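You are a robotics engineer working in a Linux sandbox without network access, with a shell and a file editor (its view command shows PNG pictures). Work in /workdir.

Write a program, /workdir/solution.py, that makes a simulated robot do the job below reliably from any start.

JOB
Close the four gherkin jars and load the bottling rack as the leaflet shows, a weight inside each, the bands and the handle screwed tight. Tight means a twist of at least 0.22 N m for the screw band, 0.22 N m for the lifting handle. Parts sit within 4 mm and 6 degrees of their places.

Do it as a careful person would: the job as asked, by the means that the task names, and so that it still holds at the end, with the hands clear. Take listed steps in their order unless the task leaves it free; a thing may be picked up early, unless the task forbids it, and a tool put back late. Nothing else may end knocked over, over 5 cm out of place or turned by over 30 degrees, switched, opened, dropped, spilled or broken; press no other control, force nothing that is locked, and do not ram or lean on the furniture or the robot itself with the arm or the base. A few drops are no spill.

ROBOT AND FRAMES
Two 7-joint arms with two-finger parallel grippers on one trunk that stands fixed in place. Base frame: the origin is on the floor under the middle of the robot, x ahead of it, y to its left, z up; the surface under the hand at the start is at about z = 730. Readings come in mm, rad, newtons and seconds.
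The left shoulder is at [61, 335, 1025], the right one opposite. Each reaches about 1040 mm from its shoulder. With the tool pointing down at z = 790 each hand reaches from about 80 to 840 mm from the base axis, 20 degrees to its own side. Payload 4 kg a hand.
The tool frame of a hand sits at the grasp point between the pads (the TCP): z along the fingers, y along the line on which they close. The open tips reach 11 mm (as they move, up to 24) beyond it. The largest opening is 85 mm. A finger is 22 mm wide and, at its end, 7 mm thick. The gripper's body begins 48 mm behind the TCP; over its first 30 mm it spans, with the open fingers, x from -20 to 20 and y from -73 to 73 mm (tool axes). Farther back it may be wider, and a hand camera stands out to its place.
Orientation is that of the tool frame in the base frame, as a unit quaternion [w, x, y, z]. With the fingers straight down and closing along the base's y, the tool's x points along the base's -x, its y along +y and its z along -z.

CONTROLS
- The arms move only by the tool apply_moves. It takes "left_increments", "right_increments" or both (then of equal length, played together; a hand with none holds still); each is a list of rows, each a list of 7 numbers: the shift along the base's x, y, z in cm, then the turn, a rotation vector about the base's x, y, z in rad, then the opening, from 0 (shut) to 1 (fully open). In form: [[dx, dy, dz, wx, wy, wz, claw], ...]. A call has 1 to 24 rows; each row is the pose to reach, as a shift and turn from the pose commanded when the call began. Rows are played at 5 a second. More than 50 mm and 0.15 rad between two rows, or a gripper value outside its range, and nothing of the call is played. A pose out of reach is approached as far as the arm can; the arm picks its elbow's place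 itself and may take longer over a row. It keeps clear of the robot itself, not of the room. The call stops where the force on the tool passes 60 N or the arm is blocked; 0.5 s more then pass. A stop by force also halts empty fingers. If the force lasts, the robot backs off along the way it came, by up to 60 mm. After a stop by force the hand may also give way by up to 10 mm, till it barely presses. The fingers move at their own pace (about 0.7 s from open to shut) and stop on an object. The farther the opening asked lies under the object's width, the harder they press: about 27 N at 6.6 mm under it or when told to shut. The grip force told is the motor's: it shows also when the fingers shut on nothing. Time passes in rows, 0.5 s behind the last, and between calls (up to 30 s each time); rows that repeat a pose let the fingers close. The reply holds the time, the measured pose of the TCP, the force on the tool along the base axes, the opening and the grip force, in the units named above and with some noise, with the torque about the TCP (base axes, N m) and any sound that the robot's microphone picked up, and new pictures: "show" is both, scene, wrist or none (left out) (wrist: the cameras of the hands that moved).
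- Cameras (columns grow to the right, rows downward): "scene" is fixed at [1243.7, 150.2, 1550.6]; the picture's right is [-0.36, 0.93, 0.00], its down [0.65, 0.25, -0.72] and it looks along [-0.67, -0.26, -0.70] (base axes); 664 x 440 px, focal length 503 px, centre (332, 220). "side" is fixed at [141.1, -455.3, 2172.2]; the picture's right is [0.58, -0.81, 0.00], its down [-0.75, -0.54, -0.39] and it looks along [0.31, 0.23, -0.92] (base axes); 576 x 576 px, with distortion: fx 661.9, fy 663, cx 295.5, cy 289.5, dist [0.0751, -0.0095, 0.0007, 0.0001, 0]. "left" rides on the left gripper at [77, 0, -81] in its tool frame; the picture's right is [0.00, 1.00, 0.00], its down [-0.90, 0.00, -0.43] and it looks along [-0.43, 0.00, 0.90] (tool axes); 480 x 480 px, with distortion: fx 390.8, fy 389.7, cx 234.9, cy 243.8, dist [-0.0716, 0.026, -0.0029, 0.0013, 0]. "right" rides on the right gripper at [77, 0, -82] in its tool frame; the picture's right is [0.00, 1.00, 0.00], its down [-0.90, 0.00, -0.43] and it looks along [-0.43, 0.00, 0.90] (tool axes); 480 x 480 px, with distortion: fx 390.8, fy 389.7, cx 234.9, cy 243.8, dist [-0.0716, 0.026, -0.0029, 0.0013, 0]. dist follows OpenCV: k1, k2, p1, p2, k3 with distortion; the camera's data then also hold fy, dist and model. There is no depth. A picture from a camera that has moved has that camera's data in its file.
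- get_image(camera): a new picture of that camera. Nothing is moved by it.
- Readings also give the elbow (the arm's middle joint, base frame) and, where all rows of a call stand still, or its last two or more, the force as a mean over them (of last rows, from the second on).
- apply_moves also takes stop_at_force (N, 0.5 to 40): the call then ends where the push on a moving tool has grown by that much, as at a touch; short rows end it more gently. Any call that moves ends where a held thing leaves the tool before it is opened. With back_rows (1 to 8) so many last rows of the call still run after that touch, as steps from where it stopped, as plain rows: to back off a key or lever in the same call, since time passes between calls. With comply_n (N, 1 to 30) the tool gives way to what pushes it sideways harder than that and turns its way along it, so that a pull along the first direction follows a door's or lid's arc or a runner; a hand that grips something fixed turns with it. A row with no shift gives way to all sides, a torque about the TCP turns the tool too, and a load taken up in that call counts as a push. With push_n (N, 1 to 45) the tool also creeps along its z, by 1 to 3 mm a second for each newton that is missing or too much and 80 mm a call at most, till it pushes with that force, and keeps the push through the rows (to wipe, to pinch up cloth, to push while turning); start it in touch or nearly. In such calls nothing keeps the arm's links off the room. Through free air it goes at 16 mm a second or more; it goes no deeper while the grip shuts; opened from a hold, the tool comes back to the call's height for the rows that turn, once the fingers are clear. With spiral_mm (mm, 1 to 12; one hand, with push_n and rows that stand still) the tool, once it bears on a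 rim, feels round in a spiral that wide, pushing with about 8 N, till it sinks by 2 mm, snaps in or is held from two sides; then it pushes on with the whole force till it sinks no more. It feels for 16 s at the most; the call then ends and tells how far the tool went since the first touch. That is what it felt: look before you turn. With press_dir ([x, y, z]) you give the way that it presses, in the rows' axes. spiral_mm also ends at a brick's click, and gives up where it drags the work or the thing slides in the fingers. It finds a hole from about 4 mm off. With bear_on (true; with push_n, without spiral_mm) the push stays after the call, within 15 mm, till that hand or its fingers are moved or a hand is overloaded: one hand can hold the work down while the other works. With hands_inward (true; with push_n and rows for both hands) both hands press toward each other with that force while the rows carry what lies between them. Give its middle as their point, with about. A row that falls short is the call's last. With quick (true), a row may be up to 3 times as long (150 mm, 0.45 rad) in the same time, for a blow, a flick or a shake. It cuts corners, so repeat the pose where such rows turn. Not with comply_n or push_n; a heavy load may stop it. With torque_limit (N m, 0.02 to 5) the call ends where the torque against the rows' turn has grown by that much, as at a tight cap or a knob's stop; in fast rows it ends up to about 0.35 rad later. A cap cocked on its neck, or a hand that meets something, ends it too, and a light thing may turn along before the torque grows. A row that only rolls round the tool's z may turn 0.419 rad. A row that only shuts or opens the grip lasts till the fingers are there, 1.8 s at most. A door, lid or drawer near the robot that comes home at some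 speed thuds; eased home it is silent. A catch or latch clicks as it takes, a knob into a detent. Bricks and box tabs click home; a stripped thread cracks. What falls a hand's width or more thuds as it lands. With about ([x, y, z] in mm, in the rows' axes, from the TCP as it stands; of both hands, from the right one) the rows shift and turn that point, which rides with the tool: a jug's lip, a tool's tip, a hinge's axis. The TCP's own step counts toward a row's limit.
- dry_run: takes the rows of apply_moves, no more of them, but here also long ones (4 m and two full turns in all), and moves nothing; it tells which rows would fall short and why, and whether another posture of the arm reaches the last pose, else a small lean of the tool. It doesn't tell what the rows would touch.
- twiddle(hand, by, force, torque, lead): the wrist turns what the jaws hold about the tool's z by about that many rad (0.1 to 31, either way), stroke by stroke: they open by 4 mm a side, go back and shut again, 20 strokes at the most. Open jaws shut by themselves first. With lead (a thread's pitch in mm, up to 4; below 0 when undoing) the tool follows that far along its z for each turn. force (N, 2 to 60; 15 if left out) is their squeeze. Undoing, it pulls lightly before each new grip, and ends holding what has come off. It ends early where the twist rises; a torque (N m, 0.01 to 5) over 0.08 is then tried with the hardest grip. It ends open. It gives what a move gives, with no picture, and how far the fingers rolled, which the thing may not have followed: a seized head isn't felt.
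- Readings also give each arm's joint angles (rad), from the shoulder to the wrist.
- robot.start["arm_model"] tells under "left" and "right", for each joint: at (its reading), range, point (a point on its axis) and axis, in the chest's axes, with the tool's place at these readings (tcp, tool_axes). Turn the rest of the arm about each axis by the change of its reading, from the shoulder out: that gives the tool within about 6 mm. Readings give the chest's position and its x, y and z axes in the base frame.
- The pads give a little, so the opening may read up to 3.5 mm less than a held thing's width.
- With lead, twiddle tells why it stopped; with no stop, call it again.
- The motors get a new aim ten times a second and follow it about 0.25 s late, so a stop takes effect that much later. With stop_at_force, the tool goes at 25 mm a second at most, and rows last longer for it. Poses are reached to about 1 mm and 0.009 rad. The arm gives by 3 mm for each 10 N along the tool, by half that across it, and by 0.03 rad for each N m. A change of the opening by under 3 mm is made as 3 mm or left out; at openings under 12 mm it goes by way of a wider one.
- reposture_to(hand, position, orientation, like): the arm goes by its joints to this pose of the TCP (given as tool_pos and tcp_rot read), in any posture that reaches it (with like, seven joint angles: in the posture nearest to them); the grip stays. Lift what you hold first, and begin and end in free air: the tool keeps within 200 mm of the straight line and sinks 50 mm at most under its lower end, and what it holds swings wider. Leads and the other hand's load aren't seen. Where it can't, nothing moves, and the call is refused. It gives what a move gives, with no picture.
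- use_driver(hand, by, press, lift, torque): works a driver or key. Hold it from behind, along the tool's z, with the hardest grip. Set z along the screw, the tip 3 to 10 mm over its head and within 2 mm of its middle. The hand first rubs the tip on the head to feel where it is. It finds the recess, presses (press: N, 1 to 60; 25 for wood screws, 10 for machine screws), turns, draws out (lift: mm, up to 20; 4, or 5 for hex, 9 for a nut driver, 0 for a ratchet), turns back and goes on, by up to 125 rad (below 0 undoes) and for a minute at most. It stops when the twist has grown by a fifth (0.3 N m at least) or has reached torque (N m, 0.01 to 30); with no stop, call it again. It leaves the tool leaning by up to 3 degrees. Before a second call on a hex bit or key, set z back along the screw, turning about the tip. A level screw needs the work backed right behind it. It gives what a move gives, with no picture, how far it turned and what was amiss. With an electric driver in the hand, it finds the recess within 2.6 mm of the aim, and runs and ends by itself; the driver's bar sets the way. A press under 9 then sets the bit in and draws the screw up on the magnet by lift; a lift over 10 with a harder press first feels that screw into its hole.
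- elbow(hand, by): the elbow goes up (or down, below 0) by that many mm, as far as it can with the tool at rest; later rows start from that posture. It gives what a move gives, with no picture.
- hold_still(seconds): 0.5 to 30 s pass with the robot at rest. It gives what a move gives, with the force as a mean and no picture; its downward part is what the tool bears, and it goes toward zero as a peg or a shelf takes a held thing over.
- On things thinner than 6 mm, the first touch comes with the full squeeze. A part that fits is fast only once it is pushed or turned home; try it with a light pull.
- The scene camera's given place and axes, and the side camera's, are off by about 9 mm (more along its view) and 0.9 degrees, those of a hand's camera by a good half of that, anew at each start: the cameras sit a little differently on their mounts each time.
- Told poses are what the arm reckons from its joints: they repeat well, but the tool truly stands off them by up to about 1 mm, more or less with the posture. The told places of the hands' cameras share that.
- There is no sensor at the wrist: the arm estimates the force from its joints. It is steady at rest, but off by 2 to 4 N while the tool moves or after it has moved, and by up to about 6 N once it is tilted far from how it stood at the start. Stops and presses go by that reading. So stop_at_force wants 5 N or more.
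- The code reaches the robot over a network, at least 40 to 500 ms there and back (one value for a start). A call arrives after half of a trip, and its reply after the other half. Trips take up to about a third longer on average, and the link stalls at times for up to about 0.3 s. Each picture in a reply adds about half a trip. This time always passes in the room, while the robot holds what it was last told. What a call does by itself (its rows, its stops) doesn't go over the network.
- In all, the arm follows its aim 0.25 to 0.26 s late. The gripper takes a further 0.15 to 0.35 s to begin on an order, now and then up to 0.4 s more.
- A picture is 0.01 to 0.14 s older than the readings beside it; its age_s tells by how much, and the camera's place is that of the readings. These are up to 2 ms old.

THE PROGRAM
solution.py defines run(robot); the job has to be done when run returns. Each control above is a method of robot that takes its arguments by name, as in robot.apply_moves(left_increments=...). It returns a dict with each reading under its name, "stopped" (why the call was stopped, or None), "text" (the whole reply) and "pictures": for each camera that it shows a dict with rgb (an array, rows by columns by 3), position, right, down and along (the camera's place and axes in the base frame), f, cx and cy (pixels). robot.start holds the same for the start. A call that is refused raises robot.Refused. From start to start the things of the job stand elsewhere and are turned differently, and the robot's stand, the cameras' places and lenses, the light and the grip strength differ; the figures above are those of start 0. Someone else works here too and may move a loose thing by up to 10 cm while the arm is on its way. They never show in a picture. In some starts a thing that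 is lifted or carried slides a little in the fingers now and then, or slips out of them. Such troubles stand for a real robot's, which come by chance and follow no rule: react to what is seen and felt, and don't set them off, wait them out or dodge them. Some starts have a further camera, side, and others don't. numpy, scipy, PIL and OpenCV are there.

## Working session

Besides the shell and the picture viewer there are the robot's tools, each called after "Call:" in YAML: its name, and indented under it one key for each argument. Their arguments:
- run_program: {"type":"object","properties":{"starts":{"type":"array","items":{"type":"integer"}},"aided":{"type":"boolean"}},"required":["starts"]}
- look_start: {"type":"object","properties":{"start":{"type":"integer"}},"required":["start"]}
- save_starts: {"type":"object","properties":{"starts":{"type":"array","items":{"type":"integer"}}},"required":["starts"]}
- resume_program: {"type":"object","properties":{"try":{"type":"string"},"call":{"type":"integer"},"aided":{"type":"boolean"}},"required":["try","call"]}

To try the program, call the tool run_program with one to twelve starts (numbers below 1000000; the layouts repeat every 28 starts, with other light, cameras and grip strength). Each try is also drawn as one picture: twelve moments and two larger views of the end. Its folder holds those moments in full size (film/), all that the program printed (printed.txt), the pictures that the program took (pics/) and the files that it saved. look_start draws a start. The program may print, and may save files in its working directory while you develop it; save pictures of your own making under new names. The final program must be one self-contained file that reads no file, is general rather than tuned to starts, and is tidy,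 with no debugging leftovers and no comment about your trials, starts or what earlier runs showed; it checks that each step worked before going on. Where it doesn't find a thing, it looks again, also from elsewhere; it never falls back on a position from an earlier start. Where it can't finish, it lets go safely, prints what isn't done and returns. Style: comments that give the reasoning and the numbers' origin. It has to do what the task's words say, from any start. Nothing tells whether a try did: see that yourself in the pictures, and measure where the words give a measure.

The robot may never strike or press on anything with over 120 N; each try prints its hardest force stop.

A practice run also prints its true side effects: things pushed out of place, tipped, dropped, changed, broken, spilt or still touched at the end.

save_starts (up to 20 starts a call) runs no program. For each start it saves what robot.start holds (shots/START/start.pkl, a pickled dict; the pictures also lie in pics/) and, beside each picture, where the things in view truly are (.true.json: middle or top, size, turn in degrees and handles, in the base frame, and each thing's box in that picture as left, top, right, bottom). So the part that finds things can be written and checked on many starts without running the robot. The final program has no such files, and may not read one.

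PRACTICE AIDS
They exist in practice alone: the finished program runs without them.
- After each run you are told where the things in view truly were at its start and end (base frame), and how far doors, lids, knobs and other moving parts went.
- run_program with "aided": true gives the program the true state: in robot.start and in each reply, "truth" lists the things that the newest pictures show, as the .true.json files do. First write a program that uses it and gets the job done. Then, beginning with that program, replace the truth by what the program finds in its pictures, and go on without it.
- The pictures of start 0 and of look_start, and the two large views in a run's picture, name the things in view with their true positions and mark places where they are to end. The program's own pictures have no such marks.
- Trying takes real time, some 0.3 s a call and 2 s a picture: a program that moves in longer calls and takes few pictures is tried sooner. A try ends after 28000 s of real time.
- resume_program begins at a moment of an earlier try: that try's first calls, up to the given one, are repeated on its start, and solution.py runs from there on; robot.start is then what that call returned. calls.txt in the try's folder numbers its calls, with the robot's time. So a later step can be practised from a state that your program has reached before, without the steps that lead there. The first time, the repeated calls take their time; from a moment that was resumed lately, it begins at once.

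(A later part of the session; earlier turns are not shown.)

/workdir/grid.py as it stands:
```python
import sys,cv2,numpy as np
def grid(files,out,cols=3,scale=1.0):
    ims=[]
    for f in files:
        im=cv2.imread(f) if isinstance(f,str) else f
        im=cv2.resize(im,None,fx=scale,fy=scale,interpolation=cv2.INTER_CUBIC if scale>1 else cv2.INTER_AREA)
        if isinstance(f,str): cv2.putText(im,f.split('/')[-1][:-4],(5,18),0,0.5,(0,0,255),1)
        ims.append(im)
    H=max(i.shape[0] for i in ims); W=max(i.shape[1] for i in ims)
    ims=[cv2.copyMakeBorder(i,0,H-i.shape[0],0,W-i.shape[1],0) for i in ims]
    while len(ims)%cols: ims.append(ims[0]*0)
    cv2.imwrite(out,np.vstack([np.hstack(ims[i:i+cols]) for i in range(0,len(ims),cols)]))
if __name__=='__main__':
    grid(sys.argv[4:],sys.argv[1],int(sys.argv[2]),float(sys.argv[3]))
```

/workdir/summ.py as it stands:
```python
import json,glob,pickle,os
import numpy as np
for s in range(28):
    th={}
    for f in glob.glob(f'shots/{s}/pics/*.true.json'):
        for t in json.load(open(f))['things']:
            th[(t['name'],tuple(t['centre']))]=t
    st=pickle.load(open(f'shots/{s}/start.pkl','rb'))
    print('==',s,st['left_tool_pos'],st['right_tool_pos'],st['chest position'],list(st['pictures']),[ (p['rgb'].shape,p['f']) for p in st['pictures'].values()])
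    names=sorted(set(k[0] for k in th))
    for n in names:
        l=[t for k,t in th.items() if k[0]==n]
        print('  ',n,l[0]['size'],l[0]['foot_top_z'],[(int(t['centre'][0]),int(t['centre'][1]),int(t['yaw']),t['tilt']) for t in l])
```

```bash
cd /workdir; python3 summ.py | cut -c1-260 | head -150; ls shots/0 shots/0/pics runs/009_start0 runs/009_start0/pics
```

```text
== 0 [448.9, 98.9, 1048.9] [463.6, -282.5, 1056.5] [0.0, 0.1, 1024.6] ['scene', 'right', 'left', 'side'] [((440, 664, 3), 503.2), ((480, 480, 3), 390.8), ((480, 480, 3), 390.8), ((576, 576, 3), 661.9)]
   bottling rack [180.0, 180.0, 138.0] [730.0, 868.0] [(519, -120, 88, 0)]
   glass lid [47.0, 47.0, 12.0] [730.0, 742.0] [(352, 307, 178, 0), (524, 294, -13, 0), (438, 68, 91, 0), (614, 252, -89, 0)]
   hold-down ring [142.0, 142.0, 18.0] [730.0, 748.0] [(432, -439, 166, 0)]
   pickle weight [38.0, 38.0, 20.0] [730.0, 750.0] [(395, 230, -73, 0), (362, 110, -123, 0), (382, -16, -157, 0), (693, 287, -150, 0)]
   screw band [55.0, 55.0, 22.0] [730.0, 752.0] [(372, -103, -4, 0), (692, -289, 37, 0)]
   square gherkin jar [52.0, 52.0, 90.0] [730.0, 820.0] [(624, 374, 163, 0), (724, -77, -79, 0), (742, 59, -74, 0), (817, 188, 109, 0)]
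== 1 [503.6, 205.2, 1022.5] [429.1, -165.1, 1081.9] [0.1, 0.1, 1024.7] ['scene', 'right', 'left', 'side'] [((440, 664, 3), 410.3), ((480, 480, 3), 390.8), ((480, 480, 3), 390.8), ((576, 576, 3), 524.1)]
   bottling rack [180.0, 180.0, 138.0] [730.0, 868.0] [(799, -82, 97, 0)]
   glass lid [47.0, 47.0, 12.0] [730.0, 742.0] [(480, 225, -142, 0), (560, -250, 50, 0), (560, 221, 78, 0), (592, 374, -39, 0)]
   hold-down ring [142.0, 142.0, 18.0] [730.0, 748.0] [(470, -447, -169, 0)]
   pickle weight [38.0, 38.0, 20.0] [730.0, 750.0] [(451, -199, -166, 0), (621, 141, -26, 0), (655, 250, -27, 0), (881, 109, 170, 0)]
   screw band [55.0, 55.0, 22.0] [730.0, 752.0] [(693, -289, 72, 0), (447, -308, 74, 0)]
   square gherkin jar [52.0, 52.0, 90.0] [730.0, 820.0] [(468, -21, 106, 0), (641, 50, 97, 0), (841, 273, -144, 0), (740, 366, 56, 0)]
== 2 [475.3, 457.4, 1053.3] [375.4, -21.9, 1053.9] [0.1, -0.0, 1024.8] ['scene', 'right', 'left', 'side'] [((440, 664, 3), 408.6), ((480, 480, 3), 390.8), ((480, 480, 3), 390.8), ((576, 576, 3), 348.4)]
   bottling rack [180.0, 180.0, 138.0] [730.0, 868.0] [(660, 0, -90, 0)]
   glass lid [47.0, 47.0, 12.0] [730.0, 742.0] [(617, 317, 9, 0), (566, 181, 83, 0), (920, 434, -71, 0), (474, 506, 72, 0)]
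   hold-down ring [142.0, 142.0, 18.0] [730.0, 748.0] [(630, -394, 94, 0)]
   pickle weight [38.0, 38.0, 20.0] [730.0, 750.0] [(869, 27, -51, 0), (462, 313, 140, 0), (737, 537, 58, 0), (466, 117, 74, 0)]
   screw band [55.0, 55.0, 22.0] [730.0, 752.0] [(488, -50, 85, 0), (832, -67, 170, 0)]
   square gherkin jar [52.0, 52.0, 90.0] [730.0, 820.0] [(723, 178, -30, 0), (699, 353, 25, 0), (596, 537, -180, 0), (569, 406, 141, 0)]
== 3 [490.8, 233.0, 1064.6] [485.7, -244.6, 1066.2] [-0.0, 0.1, 1024.7] ['scene', 'right', 'left', 'side'] [((440, 664, 3), 370.2), ((480, 480, 3), 390.8), ((480, 480, 3), 390.8), ((576, 576, 3), 474.7)]
   bottling rack [180.0, 180.0, 138.0] [730.0, 868.0] [(669, -116, -94, 0)]
   glass lid [47.0, 47.0, 12.0] [730.0, 742.0] [(511, -150, -52, 0), (511, -61, -66, 0), (603, 269, -13, 0), (731, 396, -92, 0)]
   hold-down ring [142.0, 142.0, 18.0] [730.0, 748.0] [(533, -494, -8, 0)]
   pickle weight [38.0, 38.0, 20.0] [730.0, 750.0] [(694, 62, 0, 0), (459, 122, -177, 0), (760, 54, -56, 0), (498, 246, 144, 0)]
   screw band [55.0, 55.0, 22.0] [730.0, 752.0] [(738, -297, -28, 0), (705, -414, 115, 0)]
   square gherkin jar [52.0, 52.0, 90.0] [730.0, 820.0] [(841, -85, -5, 0), (535, 63, 128, 0), (933, 165, 129, 0), (663, 160, -34, 0)]
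== 4 [455.0, 297.2, 1024.0] [515.7, -171.7, 1028.0] [0.1, 0.2, 1024.8] ['scene', 'right', 'left', 'side'] [((440, 664, 3), 506.9), ((480, 480, 3), 390.8), ((480, 480, 3), 390.8), ((576, 576, 3), 438.0)]
   bottling rack [180.0, 180.0, 138.0] [730.0, 868.0] [(766, 14, -172, 0)]
   glass lid [47.0, 47.0, 12.0] [730.0, 742.0] [(608, 197, 12, 0), (577, 442, 170, 0), (664, 370, 44, 0), (534, 40, -60, 0)]
   hold-down ring [142.0, 142.0, 18.0] [730.0, 748.0] [(491, -312, 86, 0)]
   pickle weight [38.0, 38.0, 20.0] [730.0, 750.0] [(687, 161, -95, 0), (759, 173, 57, 0), (452, 197, 179, 0), (882, 339, 136, 0)]
   screw band [55.0, 55.0, 22.0] [730.0, 752.0] [(523, -178, -55, 0), (659, -194, -67, 0)]
   square gherkin jar [52.0, 52.0, 90.0] [730.0, 820.0] [(736, 260, 27, 0), (618, 536, -123, 0), (531, 295, -65, 0), (489, 470, 132, 0)]
== 5 [516.6, 169.8, 984.2] [485.6, -244.0, 1076.3] [-0.0, -0.0, 1024.8] ['scene', 'right', 'left', 'side'] [((440, 664, 3), 580.5), ((480, 480, 3), 390.8), ((480, 480, 3), 390.8), ((576, 576, 3), 777.3)]
   bottling rack [180.0, 180.0, 138.0] [730.0, 868.0] [(588, -89, -103, 0)]
   glass lid [47.0, 47.0, 12.0] [730.0, 742.0] [(444, 235, -39, 0), (606, 176, -23, 0), (516, 341, 89, 0), (812, 191, 155, 0)]
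   hold-down ring [142.0, 142.0, 18.0] [730.0, 748.0] [(467, -296, 82, 0)]
   pickle weight [38.0, 38.0, 20.0] [730.0, 750.0] [(385, 140, 167, 0), (547, 449, -59, 0), (708, 192, -105, 0), (540, 258, 5, 0)]
   screw band [55.0, 55.0, 22.0] [730.0, 752.0] [(759, 20, 151, 0), (651, -295, 32, 0)]
   square gherkin jar [52.0, 52.0, 90.0] [730.0, 820.0] [(669, 82, -84, 0), (852, -32, -10, 0), (501, 81, -59, 0), (596, 88, 1, 0)]
== 6 [472.6, 268.5, 1030.4] [445.9, -114.1, 1076.9] [0.1, 0.2, 1024.9] ['scene', 'right', 'left', 'side'] [((440, 664, 3), 374.6), ((480, 480, 3), 390.8), ((480, 480, 3), 390.8), ((576, 576, 3), 462.4)]
   bottling rack [180.0, 180.0, 138.0] [730.0, 868.0] [(629, 1, -166, 0)]
   glass lid [47.0, 47.0, 12.0] [730.0, 742.0] [(462, 260, -179, 0), (635, 355, -91, 0), (505, 420, 151, 0), (704, 350, -175, 0)]
   hold-down ring [142.0, 142.0, 18.0] [730.0, 748.0] [(667, -520, -43, 0)]
   pickle weight [38.0, 38.0, 20.0] [730.0, 750.0] [(804, 168, 73, 0), (481, 345, -8, 0), (784, 326, 76, 0), (580, 483, -69, 0)]
   screw band [55.0, 55.0, 22.0] [730.0, 752.0] [(800, 66, 102, 0), (495, -296, -87, 0)]
   square gherkin jar [52.0, 52.0, 90.0] [730.0, 820.0] [(557, 220, -149, 0), (700, 230, -3, 0), (821, 428, 129, 0), (720, 496, -56, 0)]
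== 7 [464.4, 282.0, 1060.0] [517.6, -163.9, 1000.3] [-0.1, -0.0, 1024.8] ['scene', 'right', 'left', 'side'] [((440, 664, 3), 604.4), ((480, 480, 3), 390.8), ((480, 480, 3), 390.8), ((576, 576, 3), 777.3)]
   bottling rack [180.0, 180.0, 138.0] [730.0, 868.0] [(773, 89, 11, 0)]
   glass lid [47.0, 47.0, 12.0] [730.0, 742.0] [(388, -219, 83, 0), (425, 477, 146, 0), (496, 321, 51, 0), (781, 411, -90, 0)]
   hold-down ring [142.0, 142.0, 18.0] [730.0, 748.0] [(482, -361, -179, 0)]
   pickle weight [38.0, 38.0, 20.0] [730.0, 750.0] [(628, 36, 18, 0), (479, 244, 32, 0), (678, 455, -165, 0), (484, 137, 172, 0)]
   screw band [55.0, 55.0, 22.0] [730.0, 752.0] [(559, -196, -179, 0), (663, -101, -49, 0)]
   square gherkin jar [52.0, 52.0, 90.0] [730.0, 820.0] [(648, 267, -165, 0), (488, 55, -63, 0), (847, 269, 164, 0), (582, 533, -141, 0)]
== 8 [498.5, 380.0, 1026.4] [452.9, -77.7, 1030.2] [0.1, 0.1, 1024.9] ['scene', 'right', 'left', 'side'] [((440, 664, 3), 449.9), ((480, 480, 3), 390.8), ((480, 480, 3), 390.8), ((576, 576, 3), 777.3)]
   bottling rack [180.0, 180.0, 138.0] [730.0, 868.0] [(602, 55, -86, 0)]
   glass lid [47.0, 47.0, 12.0] [730.0, 742.0] [(556, 257, -88, 0), (703, 375, 128, 0), (424, 467, -68, 0), (640, 265, 155, 0)]
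   hold-down ring [142.0, 142.0, 18.0] [730.0, 748.0] [(466, -315, -37, 0)]
   pickle weight [38.0, 38.0, 20.0] [730.0, 750.0] [(762, 171, 61, 0), (504, 373, -45, 0), (595, 355, 2, 0), (410, 302, 141, 0)]
   screw band [55.0, 55.0, 22.0] [730.0, 752.0] [(443, -79, -14, 0), (777, 85, 9, 0)]
   square gherkin jar [52.0, 52.0, 90.0] [730.0, 820.0] [(608, 517, 145, 0), (437, 213, -78, 0), (835, 504, -66, 0), (777, 294, 110, 0)]
== 9 [513.8, 175.1, 1024.8] [512.4, -182.6, 1018.4] [0.1, 0.1, 1024.9] ['scene', 'right', 'left', 'side'] [((440, 664, 3), 518.1), ((480, 480, 3), 390.8), ((480, 480, 3), 390.8), ((576, 576, 3), 777.3)]
   bottling rack [180.0, 180.0, 138.0] [730.0, 868.0] [(613, -12, -89, 0)]
   glass lid [47.0, 47.0, 12.0] [730.0, 742.0] [(573, 264, 130, 0), (784, 105, -39, 0), (477, 460, -9, 0), (545, 353, -173, 0)]
   hold-down ring [142.0, 142.0, 18.0] [730.0, 748.0] [(469, -433, 89, 0)]
   pickle weight [38.0, 38.0, 20.0] [730.0, 750.0] [(513, 139, 45, 0), (416, 316, -31, 0), (421, -16, 13, 0), (418, 215, 155, 0)]
   screw band [55.0, 55.0, 22.0] [730.0, 752.0] [(418, -221, 154, 0), (630, -186, 95, 0)]
   square gherkin jar [52.0, 52.0, 90.0] [730.0, 820.0] [(441, -82, 86, 0), (768, -23, 75, 0), (461, 64, 98, 0), (786, 304, -95, 0)]
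== 10 [459.4, 290.7, 1054.0] [526.7, -129.4, 1003.7] [0.1, 0.0, 1024.7] ['scene', 'right', 'left', 'side'] [((440, 664, 3), 460.2), ((480, 480, 3), 390.8), ((480, 480, 3), 390.8), ((576, 576, 3), 531.3)]
   bottling rack [180.0, 180.0, 138.0] [730.0, 868.0] [(595, -114, 104, 0)]
   glass lid [47.0, 47.0, 12.0] [730.0, 742.0] [(395, 143, -95, 0), (455, 357, 65, 0), (613, 431, -107, 0), (513, 518, -67, 0)]
   hold-down ring [142.0, 142.0, 18.0] [730.0, 748.0] [(508, -355, -138, 0)]
   pickle weight [38.0, 38.0, 20.0] [730.0, 750.0] [(679, 80, -12, 0), (412, 217, 104, 0), (550, 174, 89, 0), (560, 356, 6, 0)]
   screw band [55.0, 55.0, 22.0] [730.0, 752.0] [(423, -23, -53, 0), (684, -317, -89, 0)]
   square gherkin jar [52.0, 52.0, 90.0] [730.0, 820.0] [(661, 165, 53, 0), (856, 191, -105, 0), (722, 425, 117, 0), (633, 304, -167, 0)]
== 11 [540.1, 248.2, 984.3] [478.6, -257.7, 1009.8] [-0.0, 0.0, 1024.7] ['scene', 'right', 'left', 'side'] [((440, 664, 3), 453.7), ((480, 480, 3), 390.8), ((480, 480, 3), 390.8), ((576, 576, 3), 777.3)]
   bottling rack [180.0, 180.0, 138.0] [730.0, 868.0] [(562, -35, -88, 0)]
   glass lid [47.0, 47.0, 12.0] [730.0, 742.0] [(404, 224, -47, 0), (725, 337, 114, 0), (530, 431, -166, 0), (442, 447, 135, 0)]
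   hold-down ring [142.0, 142.0, 18.0] [730.0, 748.0] [(479, -277, -77, 0)]
   pickle weight [38.0, 38.0, 20.0] [730.0, 750.0] [(430, 325, -28, 0), (506, 227, 66, 0), (460, 139, 40, 0), (360, 129, 149, 0)]
   screw band [55.0, 55.0, 22.0] [730.0, 752.0] [(620, -217, -139, 0), (365, -141, 96, 0)]
   square gherkin jar [52.0, 52.0, 90.0] [730.0, 820.0] [(607, 157, 140, 0), (754, -28, -117, 0), (736, 182, -30, 0), (606, 308, 114, 0)]
== 12 [499.8, 212.7, 978.3] [438.2, -141.9, 1064.7] [-0.1, -0.1, 1024.8] ['scene', 'right', 'left', 'side'] [((440, 664, 3), 411.4), ((480, 480, 3), 390.8), ((480, 480, 3), 390.8), ((576, 576, 3), 777.3)]
   bottling rack [180.0, 180.0, 138.0] [730.0, 868.0] [(660, -100, -90, 0)]
   glass lid [47.0, 47.0, 12.0] [730.0, 742.0] [(802, -150, -60, 0), (707, 101, 172, 0), (833, 210, 98, 0), (743, 176, -99, 0)]
   hold-down ring [142.0, 142.0, 18.0] [730.0, 748.0] [(494, -530, 111, 0)]
   pickle weight [38.0, 38.0, 20.0] [730.0, 750.0] [(834, -35, -78, 0), (544, 288, -166, 0), (509, 218, 6, 0), (591, 197, -7, 0)]
   screw band [55.0, 55.0, 22.0] [730.0, 752.0] [(503, -91, -106, 0), (669, -399, -105, 0)]
   square gherkin jar [52.0, 52.0, 90.0] [730.0, 820.0] [(620, 83, -121, 0), (859, 95, 146, 0), (727, 384, -105, 0), (532, 107, 82, 0)]
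== 13 [487.6, 241.4, 1024.4] [497.9, -218.7, 987.6] [-0.0, 0.0, 1024.9] ['scene', 'right', 'left', 'side'] [((440, 664, 3), 477.5), ((480, 480, 3), 390.8), ((480, 480, 3), 390.8), ((576, 576, 3), 516.6)]
   bottling rack [180.0, 180.0, 138.0] [730.0, 868.0] [(552, -122, 91, 0)]
   glass lid [47.0, 47.0, 12.0] [730.0, 742.0] [(528, 19, 39, 0), (571, 349, -26, 0), (624, 88, 19, 0), (607, 163, 5, 0)]
   hold-down ring [142.0, 142.0, 18.0] [730.0, 748.0] [(507, -446, 139, 0)]
   pickle weight [38.0, 38.0, 20.0] [730.0, 750.0] [(519, 180, 24, 0), (501, 266, 100, 0), (876, 312, 166, 0), (862, 203, 9, 0)]
   screw band [55.0, 55.0, 22.0] [730.0, 752.0] [(532, -295, -157, 0), (673, -304, -60, 0)]
   square gherkin jar [52.0, 52.0, 90.0] [730.0, 820.0] [(711, -171, -156, 0), (837, 26, 70, 0), (739, 204, 48, 0), (476, 367, -143, 0)]
== 14 [564.6, 273.0, 976.9] [443.6, -121.5, 1050.5] [-0.0, 0.1, 1024.7] ['scene', 'right', 'left', 'side'] [((440, 664, 3), 467.9), ((480, 480, 3), 390.8), ((480, 480, 3), 390.8), ((576, 576, 3), 777.3)]
   bottling rack [180.0, 180.0, 138.0] [730.0, 868.0] [(705, -103, -84, 0)]
   glass lid [47.0, 47.0, 12.0] [730.0, 742.0] [(659, 55, 153, 0), (487, 46, -52, 0), (742, 343, 43, 0), (580, 115, -120, 0)]
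   hold-down ring [142.0, 142.0, 18.0] [730.0, 748.0] [(581, -529, -100, 0)]
   pickle weight [38.0, 38.0, 20.0] [730.0, 750.0] [(610, 387, -177, 0), (698, 432, -72, 0), (540, 396, -21, 0), (532, 312, -141, 0)]
   screw band [55.0, 55.0, 22.0] [730.0, 752.0] [(590, -290, -104, 0), (758, -311, 39, 0)]
   square gherkin jar [52.0, 52.0, 90.0] [730.0, 820.0] [(739, 256, 58, 0), (842, 234, -6, 0), (936, 61, 173, 0), (628, 226, -54, 0)]
== 15 [449.4, 306.0, 1051.2] [529.5, -123.3, 977.6] [-0.1, 0.0, 1024.8] ['scene', 'right', 'left', 'side'] [((440, 664, 3), 503.5), ((480, 480, 3), 390.8), ((480, 480, 3), 390.8), ((576, 576, 3), 479.0)]
   bottling rack [180.0, 180.0, 138.0] [730.0, 868.0] [(614, -41, -89, 0)]
   glass lid [47.0, 47.0, 12.0] [730.0, 742.0] [(512, 368, 60, 0), (438, -37, -87, 0), (501, 491, -120, 0), (435, 235, 78, 0)]
   hold-down ring [142.0, 142.0, 18.0] [730.0, 748.0] [(503, -484, 132, 0)]
   pickle weight [38.0, 38.0, 20.0] [730.0, 750.0] [(837, -13, -61, 0), (667, 268, -151, 0), (430, 328, 116, 0), (413, 118, 61, 0)]
   screw band [55.0, 55.0, 22.0] [730.0, 752.0] [(440, -143, 88, 0), (657, -248, 75, 0)]
   square gherkin jar [52.0, 52.0, 90.0] [730.0, 820.0] [(755, 25, 84, 0), (869, 279, 64, 0), (610, 428, 23, 0), (577, 213, -83, 0)]
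== 16 [457.3, 293.4, 1066.8] [437.4, -142.8, 1076.3] [0.2, -0.0, 1024.8] ['scene', 'right', 'left', 'side'] [((440, 664, 3), 433.2), ((480, 480, 3), 390.8), ((480, 480, 3), 390.8), ((576, 576, 3), 777.3)]
   bottling rack [180.0, 180.0, 138.0] [730.0, 868.0] [(588, -55, -94, 0)]
   glass lid [47.0, 47.0, 12.0] [730.0, 742.0] [(430, 78, -27, 0), (436, 286, 31, 0), (427, -77, -22, 0), (457, 458, -40, 0)]
   hold-down ring [142.0, 142.0, 18.0] [730.0, 748.0] [(449, -442, 68, 0)]
   pickle weight [38.0, 38.0, 20.0] [730.0, 750.0] [(354, 67, 161, 0), (525, 222, 89, 0), (727, -2, 62, 0), (580, 413, -115, 0)]
   screw band [55.0, 55.0, 22.0] [730.0, 752.0] [(519, 112, 77, 0), (408, -273, -114, 0)]
   square gherkin jar [52.0, 52.0, 90.0] [730.0, 820.0] [(681, 258, -22, 0), (593, 201, -102, 0), (540, 331, 165, 0), (796, 357, -57, 0)]
== 17 [488.5, 393.6, 1080.2] [527.5, -130.4, 1018.5] [-0.0, 0.1, 1024.8] ['scene', 'right', 'left', 'side'] [((440, 664, 3), 604.4), ((480, 480, 3), 390.8), ((480, 480, 3), 390.8), ((576, 576, 3), 395.0)]
   bottling rack [180.0, 180.0, 138.0] [730.0, 868.0] [(820, 32, -147, 0)]
   glass lid [47.0, 47.0, 12.0] [730.0, 742.0] [(565, 131, 148, 0), (674, 207, -123, 0), (786, 394, -2, 0), (523, 458, -14, 0)]
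   hold-down ring [142.0, 142.0, 18.0] [730.0, 748.0] [(531, -371, -66, 0)]
   pickle weight [38.0, 38.0, 20.0] [730.0, 750.0] [(622, -91, -111, 0), (495, 98, -6, 0), (533, 378, -167, 0), (557, 28, 86, 0)]
   screw band [55.0, 55.0, 22.0] [730.0, 752.0] [(640, 32, 146, 0), (731, -267, -47, 0)]
   square gherkin jar [52.0, 52.0, 90.0] [730.0, 820.0] [(759, 260, 4, 0), (495, 248, 1, 0), (614, 529, -155, 0), (661, 387, -138, 0)]
== 18 [523.0, 311.0, 994.7] [445.4, -113.9, 1062.8] [0.0, 0.2, 1024.8] ['scene', 'right', 'left', 'side'] [((440, 664, 3), 421.4), ((480, 480, 3), 390.8), ((480, 480, 3), 390.8), ((576, 576, 3), 777.3)]
   bottling rack [180.0, 180.0, 138.0] [730.0, 868.0] [(609, 28, -87, 0)]
   glass lid [47.0, 47.0, 12.0] [730.0, 742.0] [(450, 297, 129, 0), (444, 90, 163, 0), (512, 380, -107, 0), (512, 181, 177, 0)]
   hold-down ring [142.0, 142.0, 18.0] [730.0, 748.0] [(474, -314, -101, 0)]
   pickle weight [38.0, 38.0, 20.0] [730.0, 750.0] [(807, 43, 79, 0), (582, 424, 1, 0), (685, 211, 9, 0), (503, 522, 20, 0)]
   screw band [55.0, 55.0, 22.0] [730.0, 752.0] [(585, -178, 2, 0), (449, -89, 15, 0)]
   square gherkin jar [52.0, 52.0, 90.0] [730.0, 820.0] [(624, 559, 27, 0), (594, 295, -154, 0), (738, 392, 2, 0), (785, 294, 50, 0)]
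== 19 [495.2, 223.6, 1006.8] [503.3, -205.6, 990.1] [0.0, 0.1, 1024.9] ['scene', 'right', 'left', 'side'] [((440, 664, 3), 447.6), ((480, 480, 3), 390.8), ((480, 480, 3), 390.8), ((576, 576, 3), 516.7)]
   bottling rack [180.0, 180.0, 138.0] [730.0, 868.0] [(630, -37, 85, 0)]
   glass lid [47.0, 47.0, 12.0] [730.0, 742.0] [(704, 132, -106, 0), (434, 284, -99, 0), (881, 205, 167, 0), (635, 360, -125, 0)]
   hold-down ring [142.0, 142.0, 18.0] [730.0, 748.0] [(532, -518, 148, 0)]
   pickle weight [38.0, 38.0, 20.0] [730.0, 750.0] [(505, 240, -62, 0), (492, 430, -109, 0), (824, 70, 3, 0), (729, 383, 179, 0)]
   screw band [55.0, 55.0, 22.0] [730.0, 752.0] [(625, -281, -19, 0), (788, -95, 73, 0)]
   square gherkin jar [52.0, 52.0, 90.0] [730.0, 820.0] [(542, 137, 28, 0), (647, 224, -135, 0), (773, 289, -1, 0), (882, 309, -121, 0)]
== 20 [485.0, 245.4, 1074.5] [499.4, -214.7, 1061.5] [-0.1, 0.1, 1024.8] ['scene', 'right', 'left', 'side'] [((440, 664, 3), 428.5), ((480, 480, 3), 390.8), ((480, 480, 3), 390.8), ((576, 576, 3), 434.7)]
   bottling rack [180.0, 180.0, 138.0] [730.0, 868.0] [(567, -29, -91, 0)]
   glass lid [47.0, 47.0, 12.0] [730.0, 742.0] [(414, -10, -21, 0), (418, -144, -2, 0), (547, 192, 168, 0), (474, 248, -101, 0)]
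   hold-down ring [142.0, 142.0, 18.0] [730.0, 748.0] [(459, -365, -88, 0)]
   pickle weight [38.0, 38.0, 20.0] [730.0, 750.0] [(381, 381, -112, 0), (412, 130, -139, 0), (560, 334, 148, 0), (373, 303, -85, 0)]
   screw band [55.0, 55.0, 22.0] [730.0, 752.0] [(739, -75, -43, 0), (621, -210, 140, 0)]
   square gherkin jar [52.0, 52.0, 90.0] [730.0, 820.0] [(807, 277, -36, 0), (753, 130, 25, 0), (541, 432, 20, 0), (642, 263, -87, 0)]
== 21 [513.6, 177.6, 1047.2] [479.7, -256.2, 1051.8] [-0.0, 0.0, 1024.8] ['scene', 'right', 'left', 'side'] [((440, 664, 3), 438.5), ((480, 480, 3), 390.8), ((480, 480, 3), 390.8), ((576, 576, 3), 477.1)]
   bottling rack [180.0, 180.0, 138.0] [730.0, 868.0] [(604, -151, -91, 0)]
   glass lid [47.0, 47.0, 12.0] [730.0, 742.0] [(435, -69, 40, 0), (528, 127, -71, 0), (755, 322, -60, 0), (434, 235, -74, 0)]
runs/009_start0:
calls.txt
film
film.png
pics
printed.txt
solution.py

runs/009_start0/pics:
090_right.json
090_right.png
118_right.json
118_right.png
119_right.json
119_right.png

shots/0:
pics
start.pkl

shots/0/pics:
000_left.json
000_left.png
000_left.true.json
000_right.json
000_right.png
000_right.true.json
000_scene.json
000_scene.png
000_scene.true.json
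000_side.json
000_side.png
000_side.true.json
```

View /workdir/start0/pics/000_scene.png

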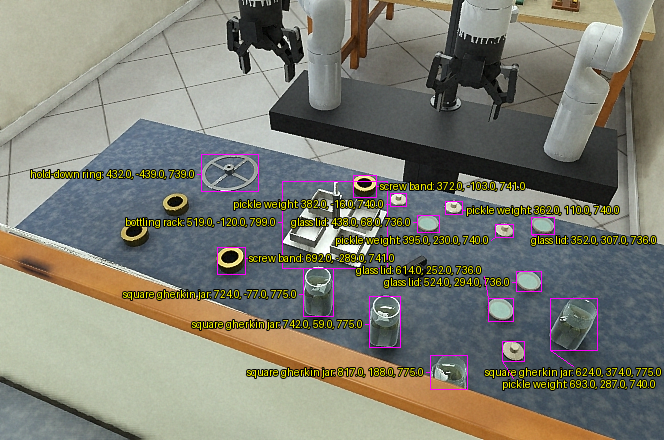

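View /workdir/start0/pics/000_side.png

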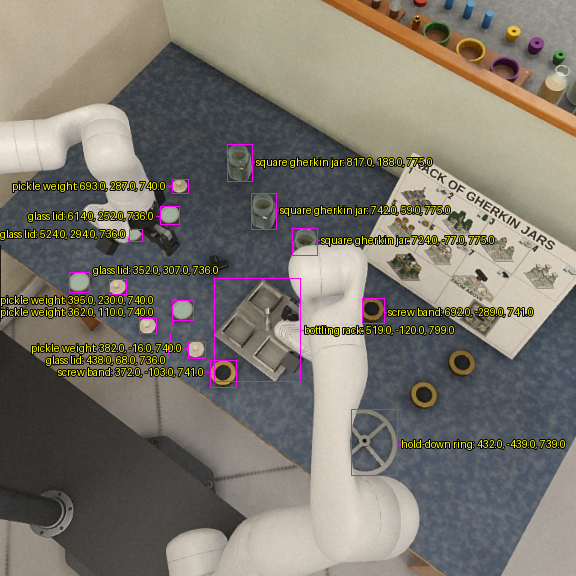

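```bash
cd /workdir; python3 summ.py | cut -c1-260 | tail -50; for r in 003_start4 004_start0 005_start0 006_start0 007_start0; do echo $r; ls runs/$r/pics/*.png | xargs -n1 basename | tr '\n' ' '; echo; done; ls pics
```

```text
   square gherkin jar [52.0, 52.0, 90.0] [730.0, 820.0] [(807, 277, -36, 0), (753, 130, 25, 0), (541, 432, 20, 0), (642, 263, -87, 0)]
== 21 [513.6, 177.6, 1047.2] [479.7, -256.2, 1051.8] [-0.0, 0.0, 1024.8] ['scene', 'right', 'left', 'side'] [((440, 664, 3), 438.5), ((480, 480, 3), 390.8), ((480, 480, 3), 390.8), ((576, 576, 3), 477.1)]
   bottling rack [180.0, 180.0, 138.0] [730.0, 868.0] [(604, -151, -91, 0)]
   glass lid [47.0, 47.0, 12.0] [730.0, 742.0] [(435, -69, 40, 0), (528, 127, -71, 0), (755, 322, -60, 0), (434, 235, -74, 0)]
   hold-down ring [142.0, 142.0, 18.0] [730.0, 748.0] [(450, -422, -84, 0)]
   pickle weight [38.0, 38.0, 20.0] [730.0, 750.0] [(426, 47, -14, 0), (645, -11, 42, 0), (729, 212, 71, 0), (536, 249, -108, 0)]
   screw band [55.0, 55.0, 22.0] [730.0, 752.0] [(811, -85, 144, 0), (592, -340, -84, 0)]
   square gherkin jar [52.0, 52.0, 90.0] [730.0, 820.0] [(762, 28, 14, 0), (690, 120, -8, 0), (521, -15, 83, 0), (636, 285, 8, 0)]
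== 22 [546.6, 308.8, 977.0] [436.6, -144.2, 1080.6] [-0.0, 0.2, 1024.8] ['scene', 'right', 'left', 'side'] [((440, 664, 3), 583.0), ((480, 480, 3), 390.8), ((480, 480, 3), 390.8), ((576, 576, 3), 777.3)]
   bottling rack [180.0, 180.0, 138.0] [730.0, 868.0] [(610, -50, -90, 0)]
   glass lid [47.0, 47.0, 12.0] [730.0, 742.0] [(419, -80, -161, 0), (443, 168, 90, 0), (758, 479, 80, 0), (500, 461, 78, 0)]
   hold-down ring [142.0, 142.0, 18.0] [730.0, 748.0] [(477, -331, 103, 0)]
   pickle weight [38.0, 38.0, 20.0] [730.0, 750.0] [(550, 156, 38, 0), (391, 88, 72, 0), (575, 90, 174, 0), (872, 83, -108, 0)]
   screw band [55.0, 55.0, 22.0] [730.0, 752.0] [(717, -240, 157, 0), (687, -341, 21, 0)]
   square gherkin jar [52.0, 52.0, 90.0] [730.0, 820.0] [(466, 53, -153, 0), (788, 353, 161, 0), (413, 296, -24, 0), (607, 299, 147, 0)]
== 23 [495.1, 224.2, 1028.0] [428.9, -166.1, 1080.0] [-0.0, 0.2, 1024.7] ['scene', 'right', 'left', 'side'] [((440, 664, 3), 421.9), ((480, 480, 3), 390.8), ((480, 480, 3), 390.8), ((576, 576, 3), 777.3)]
   bottling rack [180.0, 180.0, 138.0] [730.0, 868.0] [(714, -6, -91, 0)]
   glass lid [47.0, 47.0, 12.0] [730.0, 742.0] [(614, 359, 139, 0), (561, 93, -35, 0), (812, 480, 63, 0), (658, 134, 13, 0)]
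   hold-down ring [142.0, 142.0, 18.0] [730.0, 748.0] [(560, -450, 126, 0)]
   pickle weight [38.0, 38.0, 20.0] [730.0, 750.0] [(491, -36, -168, 0), (561, -105, -95, 0), (609, 250, -48, 0), (516, 243, 95, 0)]
   screw band [55.0, 55.0, 22.0] [730.0, 752.0] [(886, 7, -69, 0), (672, -297, 167, 0)]
   square gherkin jar [52.0, 52.0, 90.0] [730.0, 820.0] [(772, 159, -117, 0), (698, 242, -10, 0), (765, 346, 178, 0), (674, 444, 117, 0)]
== 24 [452.5, 301.2, 1048.5] [375.4, -25.1, 1021.3] [0.0, 0.0, 1024.8] ['scene', 'right', 'left', 'side'] [((440, 664, 3), 533.5), ((480, 480, 3), 390.8), ((480, 480, 3), 390.8), ((576, 576, 3), 599.3)]
   bottling rack [180.0, 180.0, 138.0] [730.0, 868.0] [(588, -8, -11, 0)]
   glass lid [47.0, 47.0, 12.0] [730.0, 742.0] [(667, 158, -143, 0), (549, 208, 4, 0), (425, 181, -111, 0), (394, 341, -161, 0)]
   hold-down ring [142.0, 142.0, 18.0] [730.0, 748.0] [(494, -384, -173, 0)]
   pickle weight [38.0, 38.0, 20.0] [730.0, 750.0] [(537, 433, -124, 0), (623, 285, -128, 0), (502, 331, -98, 0), (749, 409, -160, 0)]
   screw band [55.0, 55.0, 22.0] [730.0, 752.0] [(473, -233, -109, 0), (569, -194, -70, 0)]
   square gherkin jar [52.0, 52.0, 90.0] [730.0, 820.0] [(751, 162, 10, 0), (548, 539, -42, 0), (612, 442, 84, 0), (790, 257, -127, 0)]
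== 25 [440.8, 129.8, 1073.4] [540.9, -357.1, 980.1] [0.1, -0.0, 1024.8] ['scene', 'right', 'left', 'side'] [((440, 664, 3), 480.0), ((480, 480, 3), 390.8), ((480, 480, 3), 390.8), ((576, 576, 3), 515.6)]
   bottling rack [180.0, 180.0, 138.0] [730.0, 868.0] [(596, -166, -94, 0)]
   glass lid [47.0, 47.0, 12.0] [730.0, 742.0] [(424, -248, 25, 0), (557, 110, -162, 0), (629, 151, 1, 0), (469, 103, 90, 0)]
   hold-down ring [142.0, 142.0, 18.0] [730.0, 748.0] [(477, -544, -128, 0)]
   pickle weight [38.0, 38.0, 20.0] [730.0, 750.0] [(448, -63, -158, 0), (402, 228, 85, 0), (407, 135, -3, 0), (542, 193, -90, 0)]
   screw band [55.0, 55.0, 22.0] [730.0, 752.0] [(516, -339, 36, 0), (608, -369, -84, 0)]
   square gherkin jar [52.0, 52.0, 90.0] [730.0, 820.0] [(663, 8, -151, 0), (759, 55, 76, 0), (818, -161, 58, 0), (824, 274, 148, 0)]
== 26 [421.4, 182.1, 1069.0] [440.4, -131.9, 1074.2] [0.1, 0.1, 1024.8] ['scene', 'right', 'left', 'side'] [((440, 664, 3), 407.4), ((480, 480, 3), 390.8), ((480, 480, 3), 390.8), ((576, 576, 3), 777.3)]
   bottling rack [180.0, 180.0, 138.0] [730.0, 868.0] [(657, -62, -84, 0)]
   glass lid [47.0, 47.0, 12.0] [730.0, 742.0] [(484, 9, 12, 0), (475, 335, 106, 0), (654, 203, -90, 0), (474, 236, 23, 0)]
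   hold-down ring [142.0, 142.0, 18.0] [730.0, 748.0] [(536, -342, 99, 0)]
   pickle weight [38.0, 38.0, 20.0] [730.0, 750.0] [(653, 289, 179, 0), (498, 140, -55, 0), (530, 415, 101, 0), (746, 221, -130, 0)]
   screw band [55.0, 55.0, 22.0] [730.0, 752.0] [(754, -220, -96, 0), (671, -278, -87, 0)]
   square gherkin jar [52.0, 52.0, 90.0] [730.0, 820.0] [(596, 113, -25, 0), (572, 228, 116, 0), (681, 490, 56, 0), (709, 83, 90, 0)]
== 27 [497.5, 218.6, 1034.2] [431.7, -157.9, 1082.8] [-0.1, 0.2, 1024.8] ['scene', 'right', 'left', 'side'] [((440, 664, 3), 412.1), ((480, 480, 3), 390.8), ((480, 480, 3), 390.8), ((576, 576, 3), 425.8)]
   bottling rack [180.0, 180.0, 138.0] [730.0, 868.0] [(668, -37, 180, 0)]
   glass lid [47.0, 47.0, 12.0] [730.0, 742.0] [(452, 198, 135, 0), (559, 181, 17, 0), (843, 204, 163, 0), (646, 332, -94, 0)]
   hold-down ring [142.0, 142.0, 18.0] [730.0, 748.0] [(470, -375, -89, 0)]
   pickle weight [38.0, 38.0, 20.0] [730.0, 750.0] [(468, -40, -85, 0), (451, 36, 4, 0), (534, 385, -121, 0), (406, 313, 103, 0)]
   screw band [55.0, 55.0, 22.0] [730.0, 752.0] [(476, -192, -172, 0), (575, -220, -169, 0)]
   square gherkin jar [52.0, 52.0, 90.0] [730.0, 820.0] [(654, 237, 4, 0), (762, 110, 24, 0), (517, 470, 45, 0), (489, 307, 1, 0)]
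003_start4
000_left.png 000_right.png 000_scene.png 000_side.png 
004_start0
000_left.png 000_right.png 000_scene.png 000_side.png 001_right.png 002_right.png 003_right.png 005_right.png 006_right.png 007_right.png 010_right.png 011_right.png 012_right.png 014_right.png 016_right.png 018_right.png 019_right.png 022_left.png 023_left.png 024_left.png 026_left.png 028_left.png 030_left.png 031_left.png 
005_start0
000_left.png 000_right.png 000_scene.png 000_side.png 001_right.png 002_right.png 003_right.png 005_right.png 006_right.png 008_right.png 009_right.png 011_right.png 012_right.png 013_right.png 014_left.png 016_left.png 017_left.png 019_left.png 020_left.png 022_left.png 023_left.png 025_left.png 026_left.png 027_left.png 033_right.png 036_right.png 037_left.png 039_right.png 040_left.png 042_right.png 043_left.png 046_right.png 047_left.png 049_right.png 050_left.png 053_right.png 060_right.png 063_right.png 064_right.png 067_left.png 070_left.png 073_left.png 075_left.png 078_left.png 
006_start0
000_left.png 000_right.png 000_scene.png 000_side.png 003_left.png 006_left.png 007_left.png 011_left.png 013_left.png 016_left.png 016_scene.png 018_left.png 021_left.png 022_left.png 025_left.png 026_left.png 027_left.png 030_left.png 030_scene.png 032_left.png 035_left.png 036_left.png 039_left.png 040_left.png 043_left.png 043_scene.png 047_right.png 049_right.png 051_right.png 053_right.png 055_right.png 055_scene.png 058_right.png 
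007_start0
017_left.png 017_scene.png 019_left.png 022_left.png 023_left.png 026_left.png 028_left.png 031_left.png 033_left.png 036_left.png 037_left.png 040_left.png 041_left.png 044_left.png 048_right.png 051_right.png 052_right.png 055_right.png 056_right.png 061_right.png 
```

```bash
cd /workdir; python3 grid.py pics/g.png 4 0.8 $(ls runs/004_start0/pics/*_left.png runs/004_start0/pics/*_right.png | head -16)
```

```text
(no output)
```

View /workdir/pics/g.png

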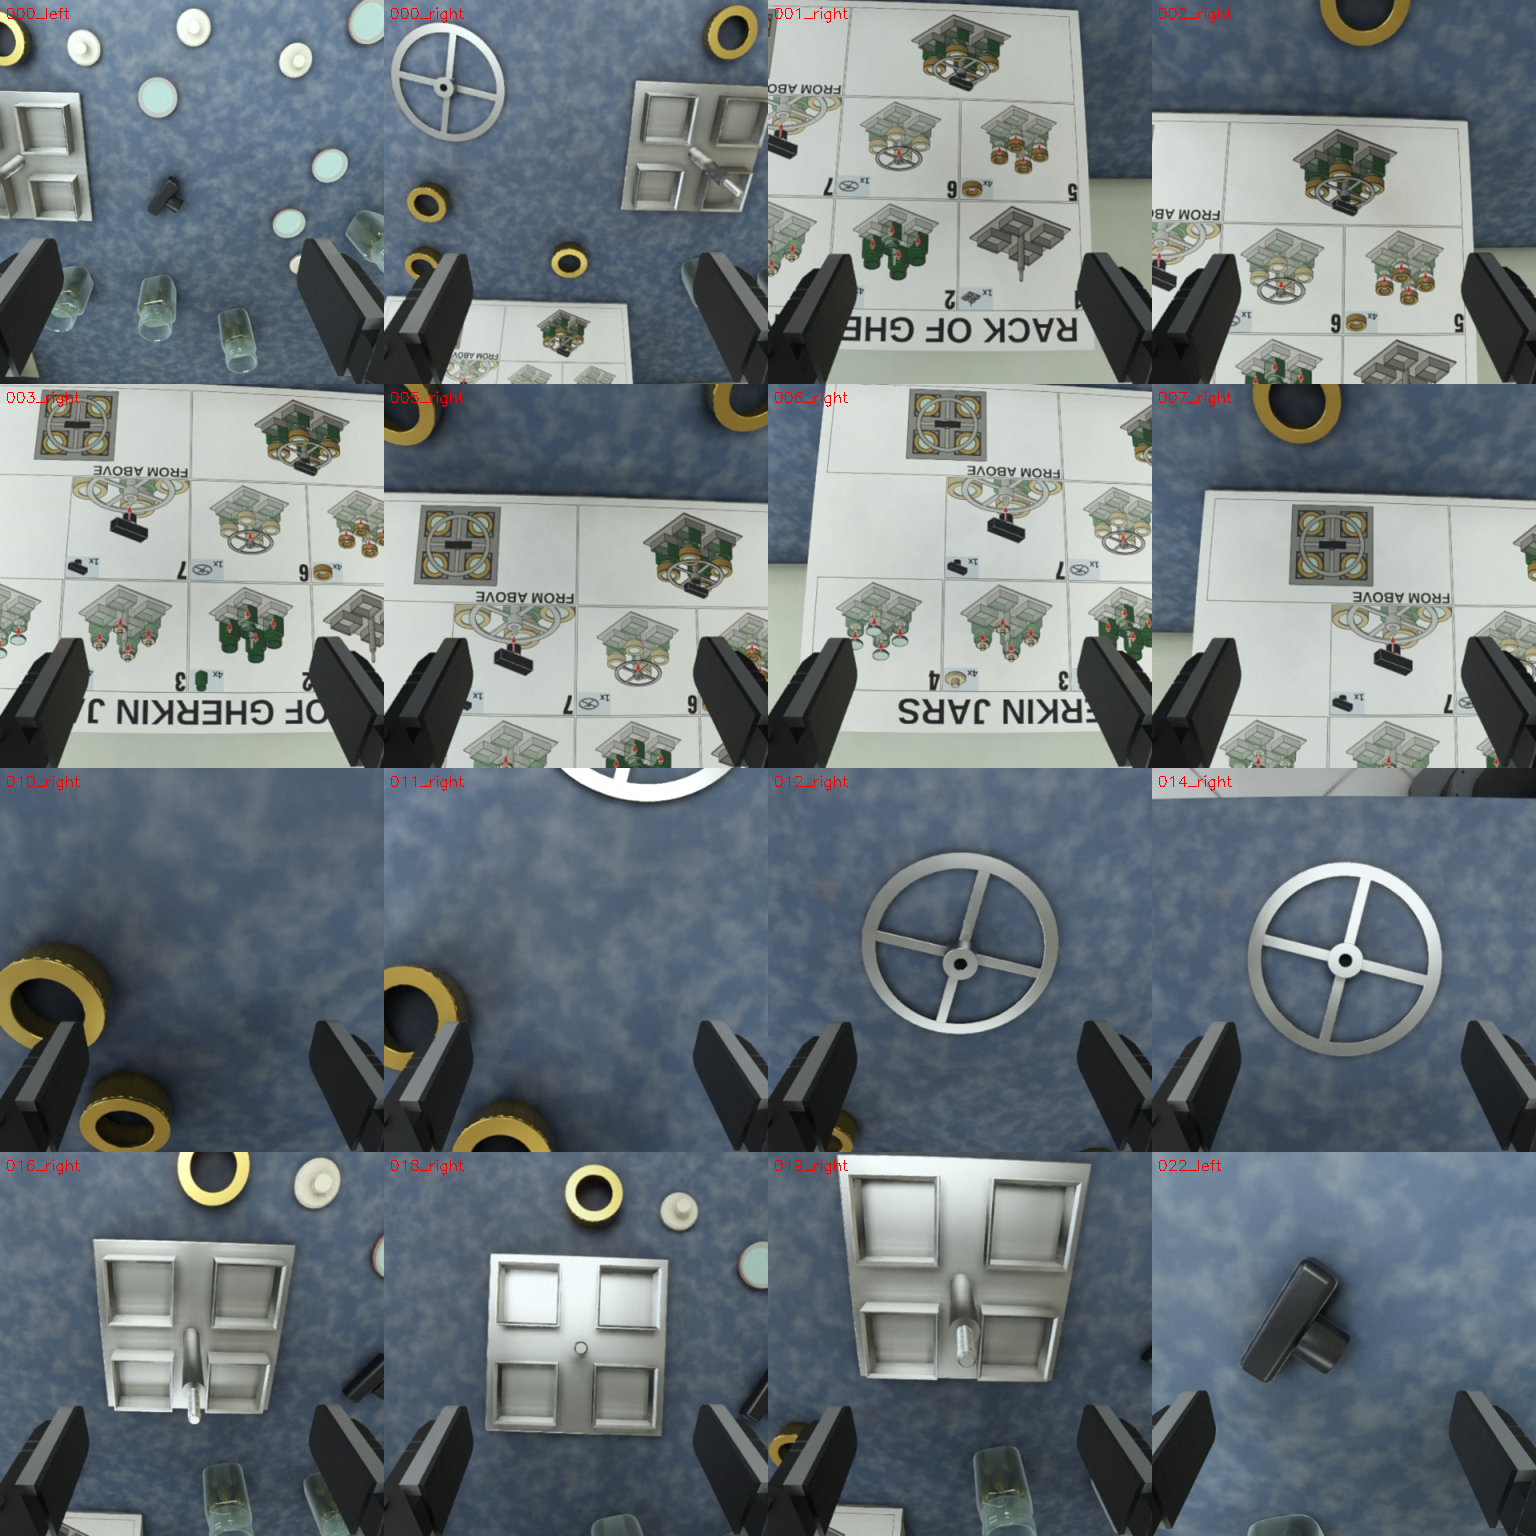

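```bash
cd /workdir; python3 grid.py pics/g.png 3 1.0 shots/4/pics/000_side.png shots/17/pics/000_side.png shots/1/pics/000_side.png shots/4/pics/000_right.png shots/17/pics/000_right.png shots/1/pics/000_right.png; tail -5 runs/009_start0/calls.txt; tail -8 runs/009_start0/printed.txt | cut -c1-400; cat shots/4/pics/000_right.true.json | head -c 1200
```

```text
86 161.2 s apply_moves
87 162.0 s apply_moves
88 162.8 s apply_moves
89 163.9 s apply_moves
90 165.1 s apply_moves
turn t 158.9 z [472.8, -72.0, 844.2] yaw -72.8 F [0.6, 0.3, 0.5] Tz 0.69 w 54.4 26.8 []
turn t 159.7 z [472.8, -71.8, 844.2] yaw -74.2 F [0.6, 0.5, 0.4] Tz 0.57 w 54.7 27.3 []
turn t 160.4 z [472.7, -71.7, 844.1] yaw -75.9 F [0.0, 0.5, 0.1] Tz 0.37 w 54.7 26.5 []
turn t 161.2 z [472.7, -71.7, 844.1] yaw -77.2 F [-0.1, 0.5, 0.4] Tz 0.28 w 54.7 27.0 []
turn t 162.0 z [472.7, -71.7, 844.1] yaw -78.6 F [-0.1, 1.4, 1.5] Tz 0.24 w 54.7 27.0 []
turn t 162.8 z [472.7, -71.7, 844.0] yaw -80.2 F [0.6, 1.5, 1.9] Tz 0.34 w 54.7 26.3 []
turn t 163.9 z [472.8, -71.6, 845.2] yaw -80.7 F [0.9, 1.3, 0.4] Tz -0.17 w 63.4 0.0 []
 right t 165.1 cmd [473.1 -71.2 904.3] pos [472.9, -71.7, 904.9] F [-0.7, 1.2, 1.2] T [-0.35, -0.05, -0.19] w 63.4 gf 0.0 q [-0.091, 0.951, -1.3, 1.553, 0.929, 1.361, 0.428] None
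{"time_s": 0.0, "things": [{"name": "bottling rack", "centre": [766.0, 14.0, 799.0], "size": [180.0, 180.0, 138.0], "yaw": -172.0, "tilt": 0, "foot_top_z": [730.0, 868.0], "box": [313, 284, 475, 425]}, {"name": "square gherkin jar", "centre": [736.0, 260.0, 775.0], "size": [52.0, 52.0, 90.0], "yaw": 27.0, "tilt": 0, "foot_top_z": [730.0, 820.0]}, {"name": "pickle weight", "centre": [687.0, 161.0, 740.0], "size": [38.0, 38.0, 20.0], "yaw": -95.0, "tilt": 0, "foot_top_z": [730.0, 750.0]}, {"name": "glass lid", "centre": [608.0, 197.0, 736.0], "size": [47.0, 47.0, 12.0], "yaw": 12.0, "tilt": 0, "foot_top_z": [730.0, 742.0]}, {"name": "square gherkin jar", "centre": [618.0, 536.0, 775.0], "size": [52.0, 52.0, 90.0], "yaw": -123.0, "tilt": 0, "foot_top_z": [730.0, 820.0]}, {"name": "pickle weight", "centre": [759.0, 173.0, 740.0], "size": [38.0, 38.0, 20.0], "yaw": 57.0, "tilt": 0, "foot_top_z": [730.0, 750.0]}, {"name": "glass lid", "centre": [577.0, 442.0, 736.0], "size": [47.0, 47.0, 12.0], "yaw": 170.0, "tilt": 0, "foot_top_z": [730.0, 742.0]}, {"name": "square gherkin jar", "centre": [531.0, 295.0, 775.0], "size": [52.0, 52.0, 90.0], "yaw": -65.0, "tilt": 0, "foot_top_z": [730.0, 8
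```

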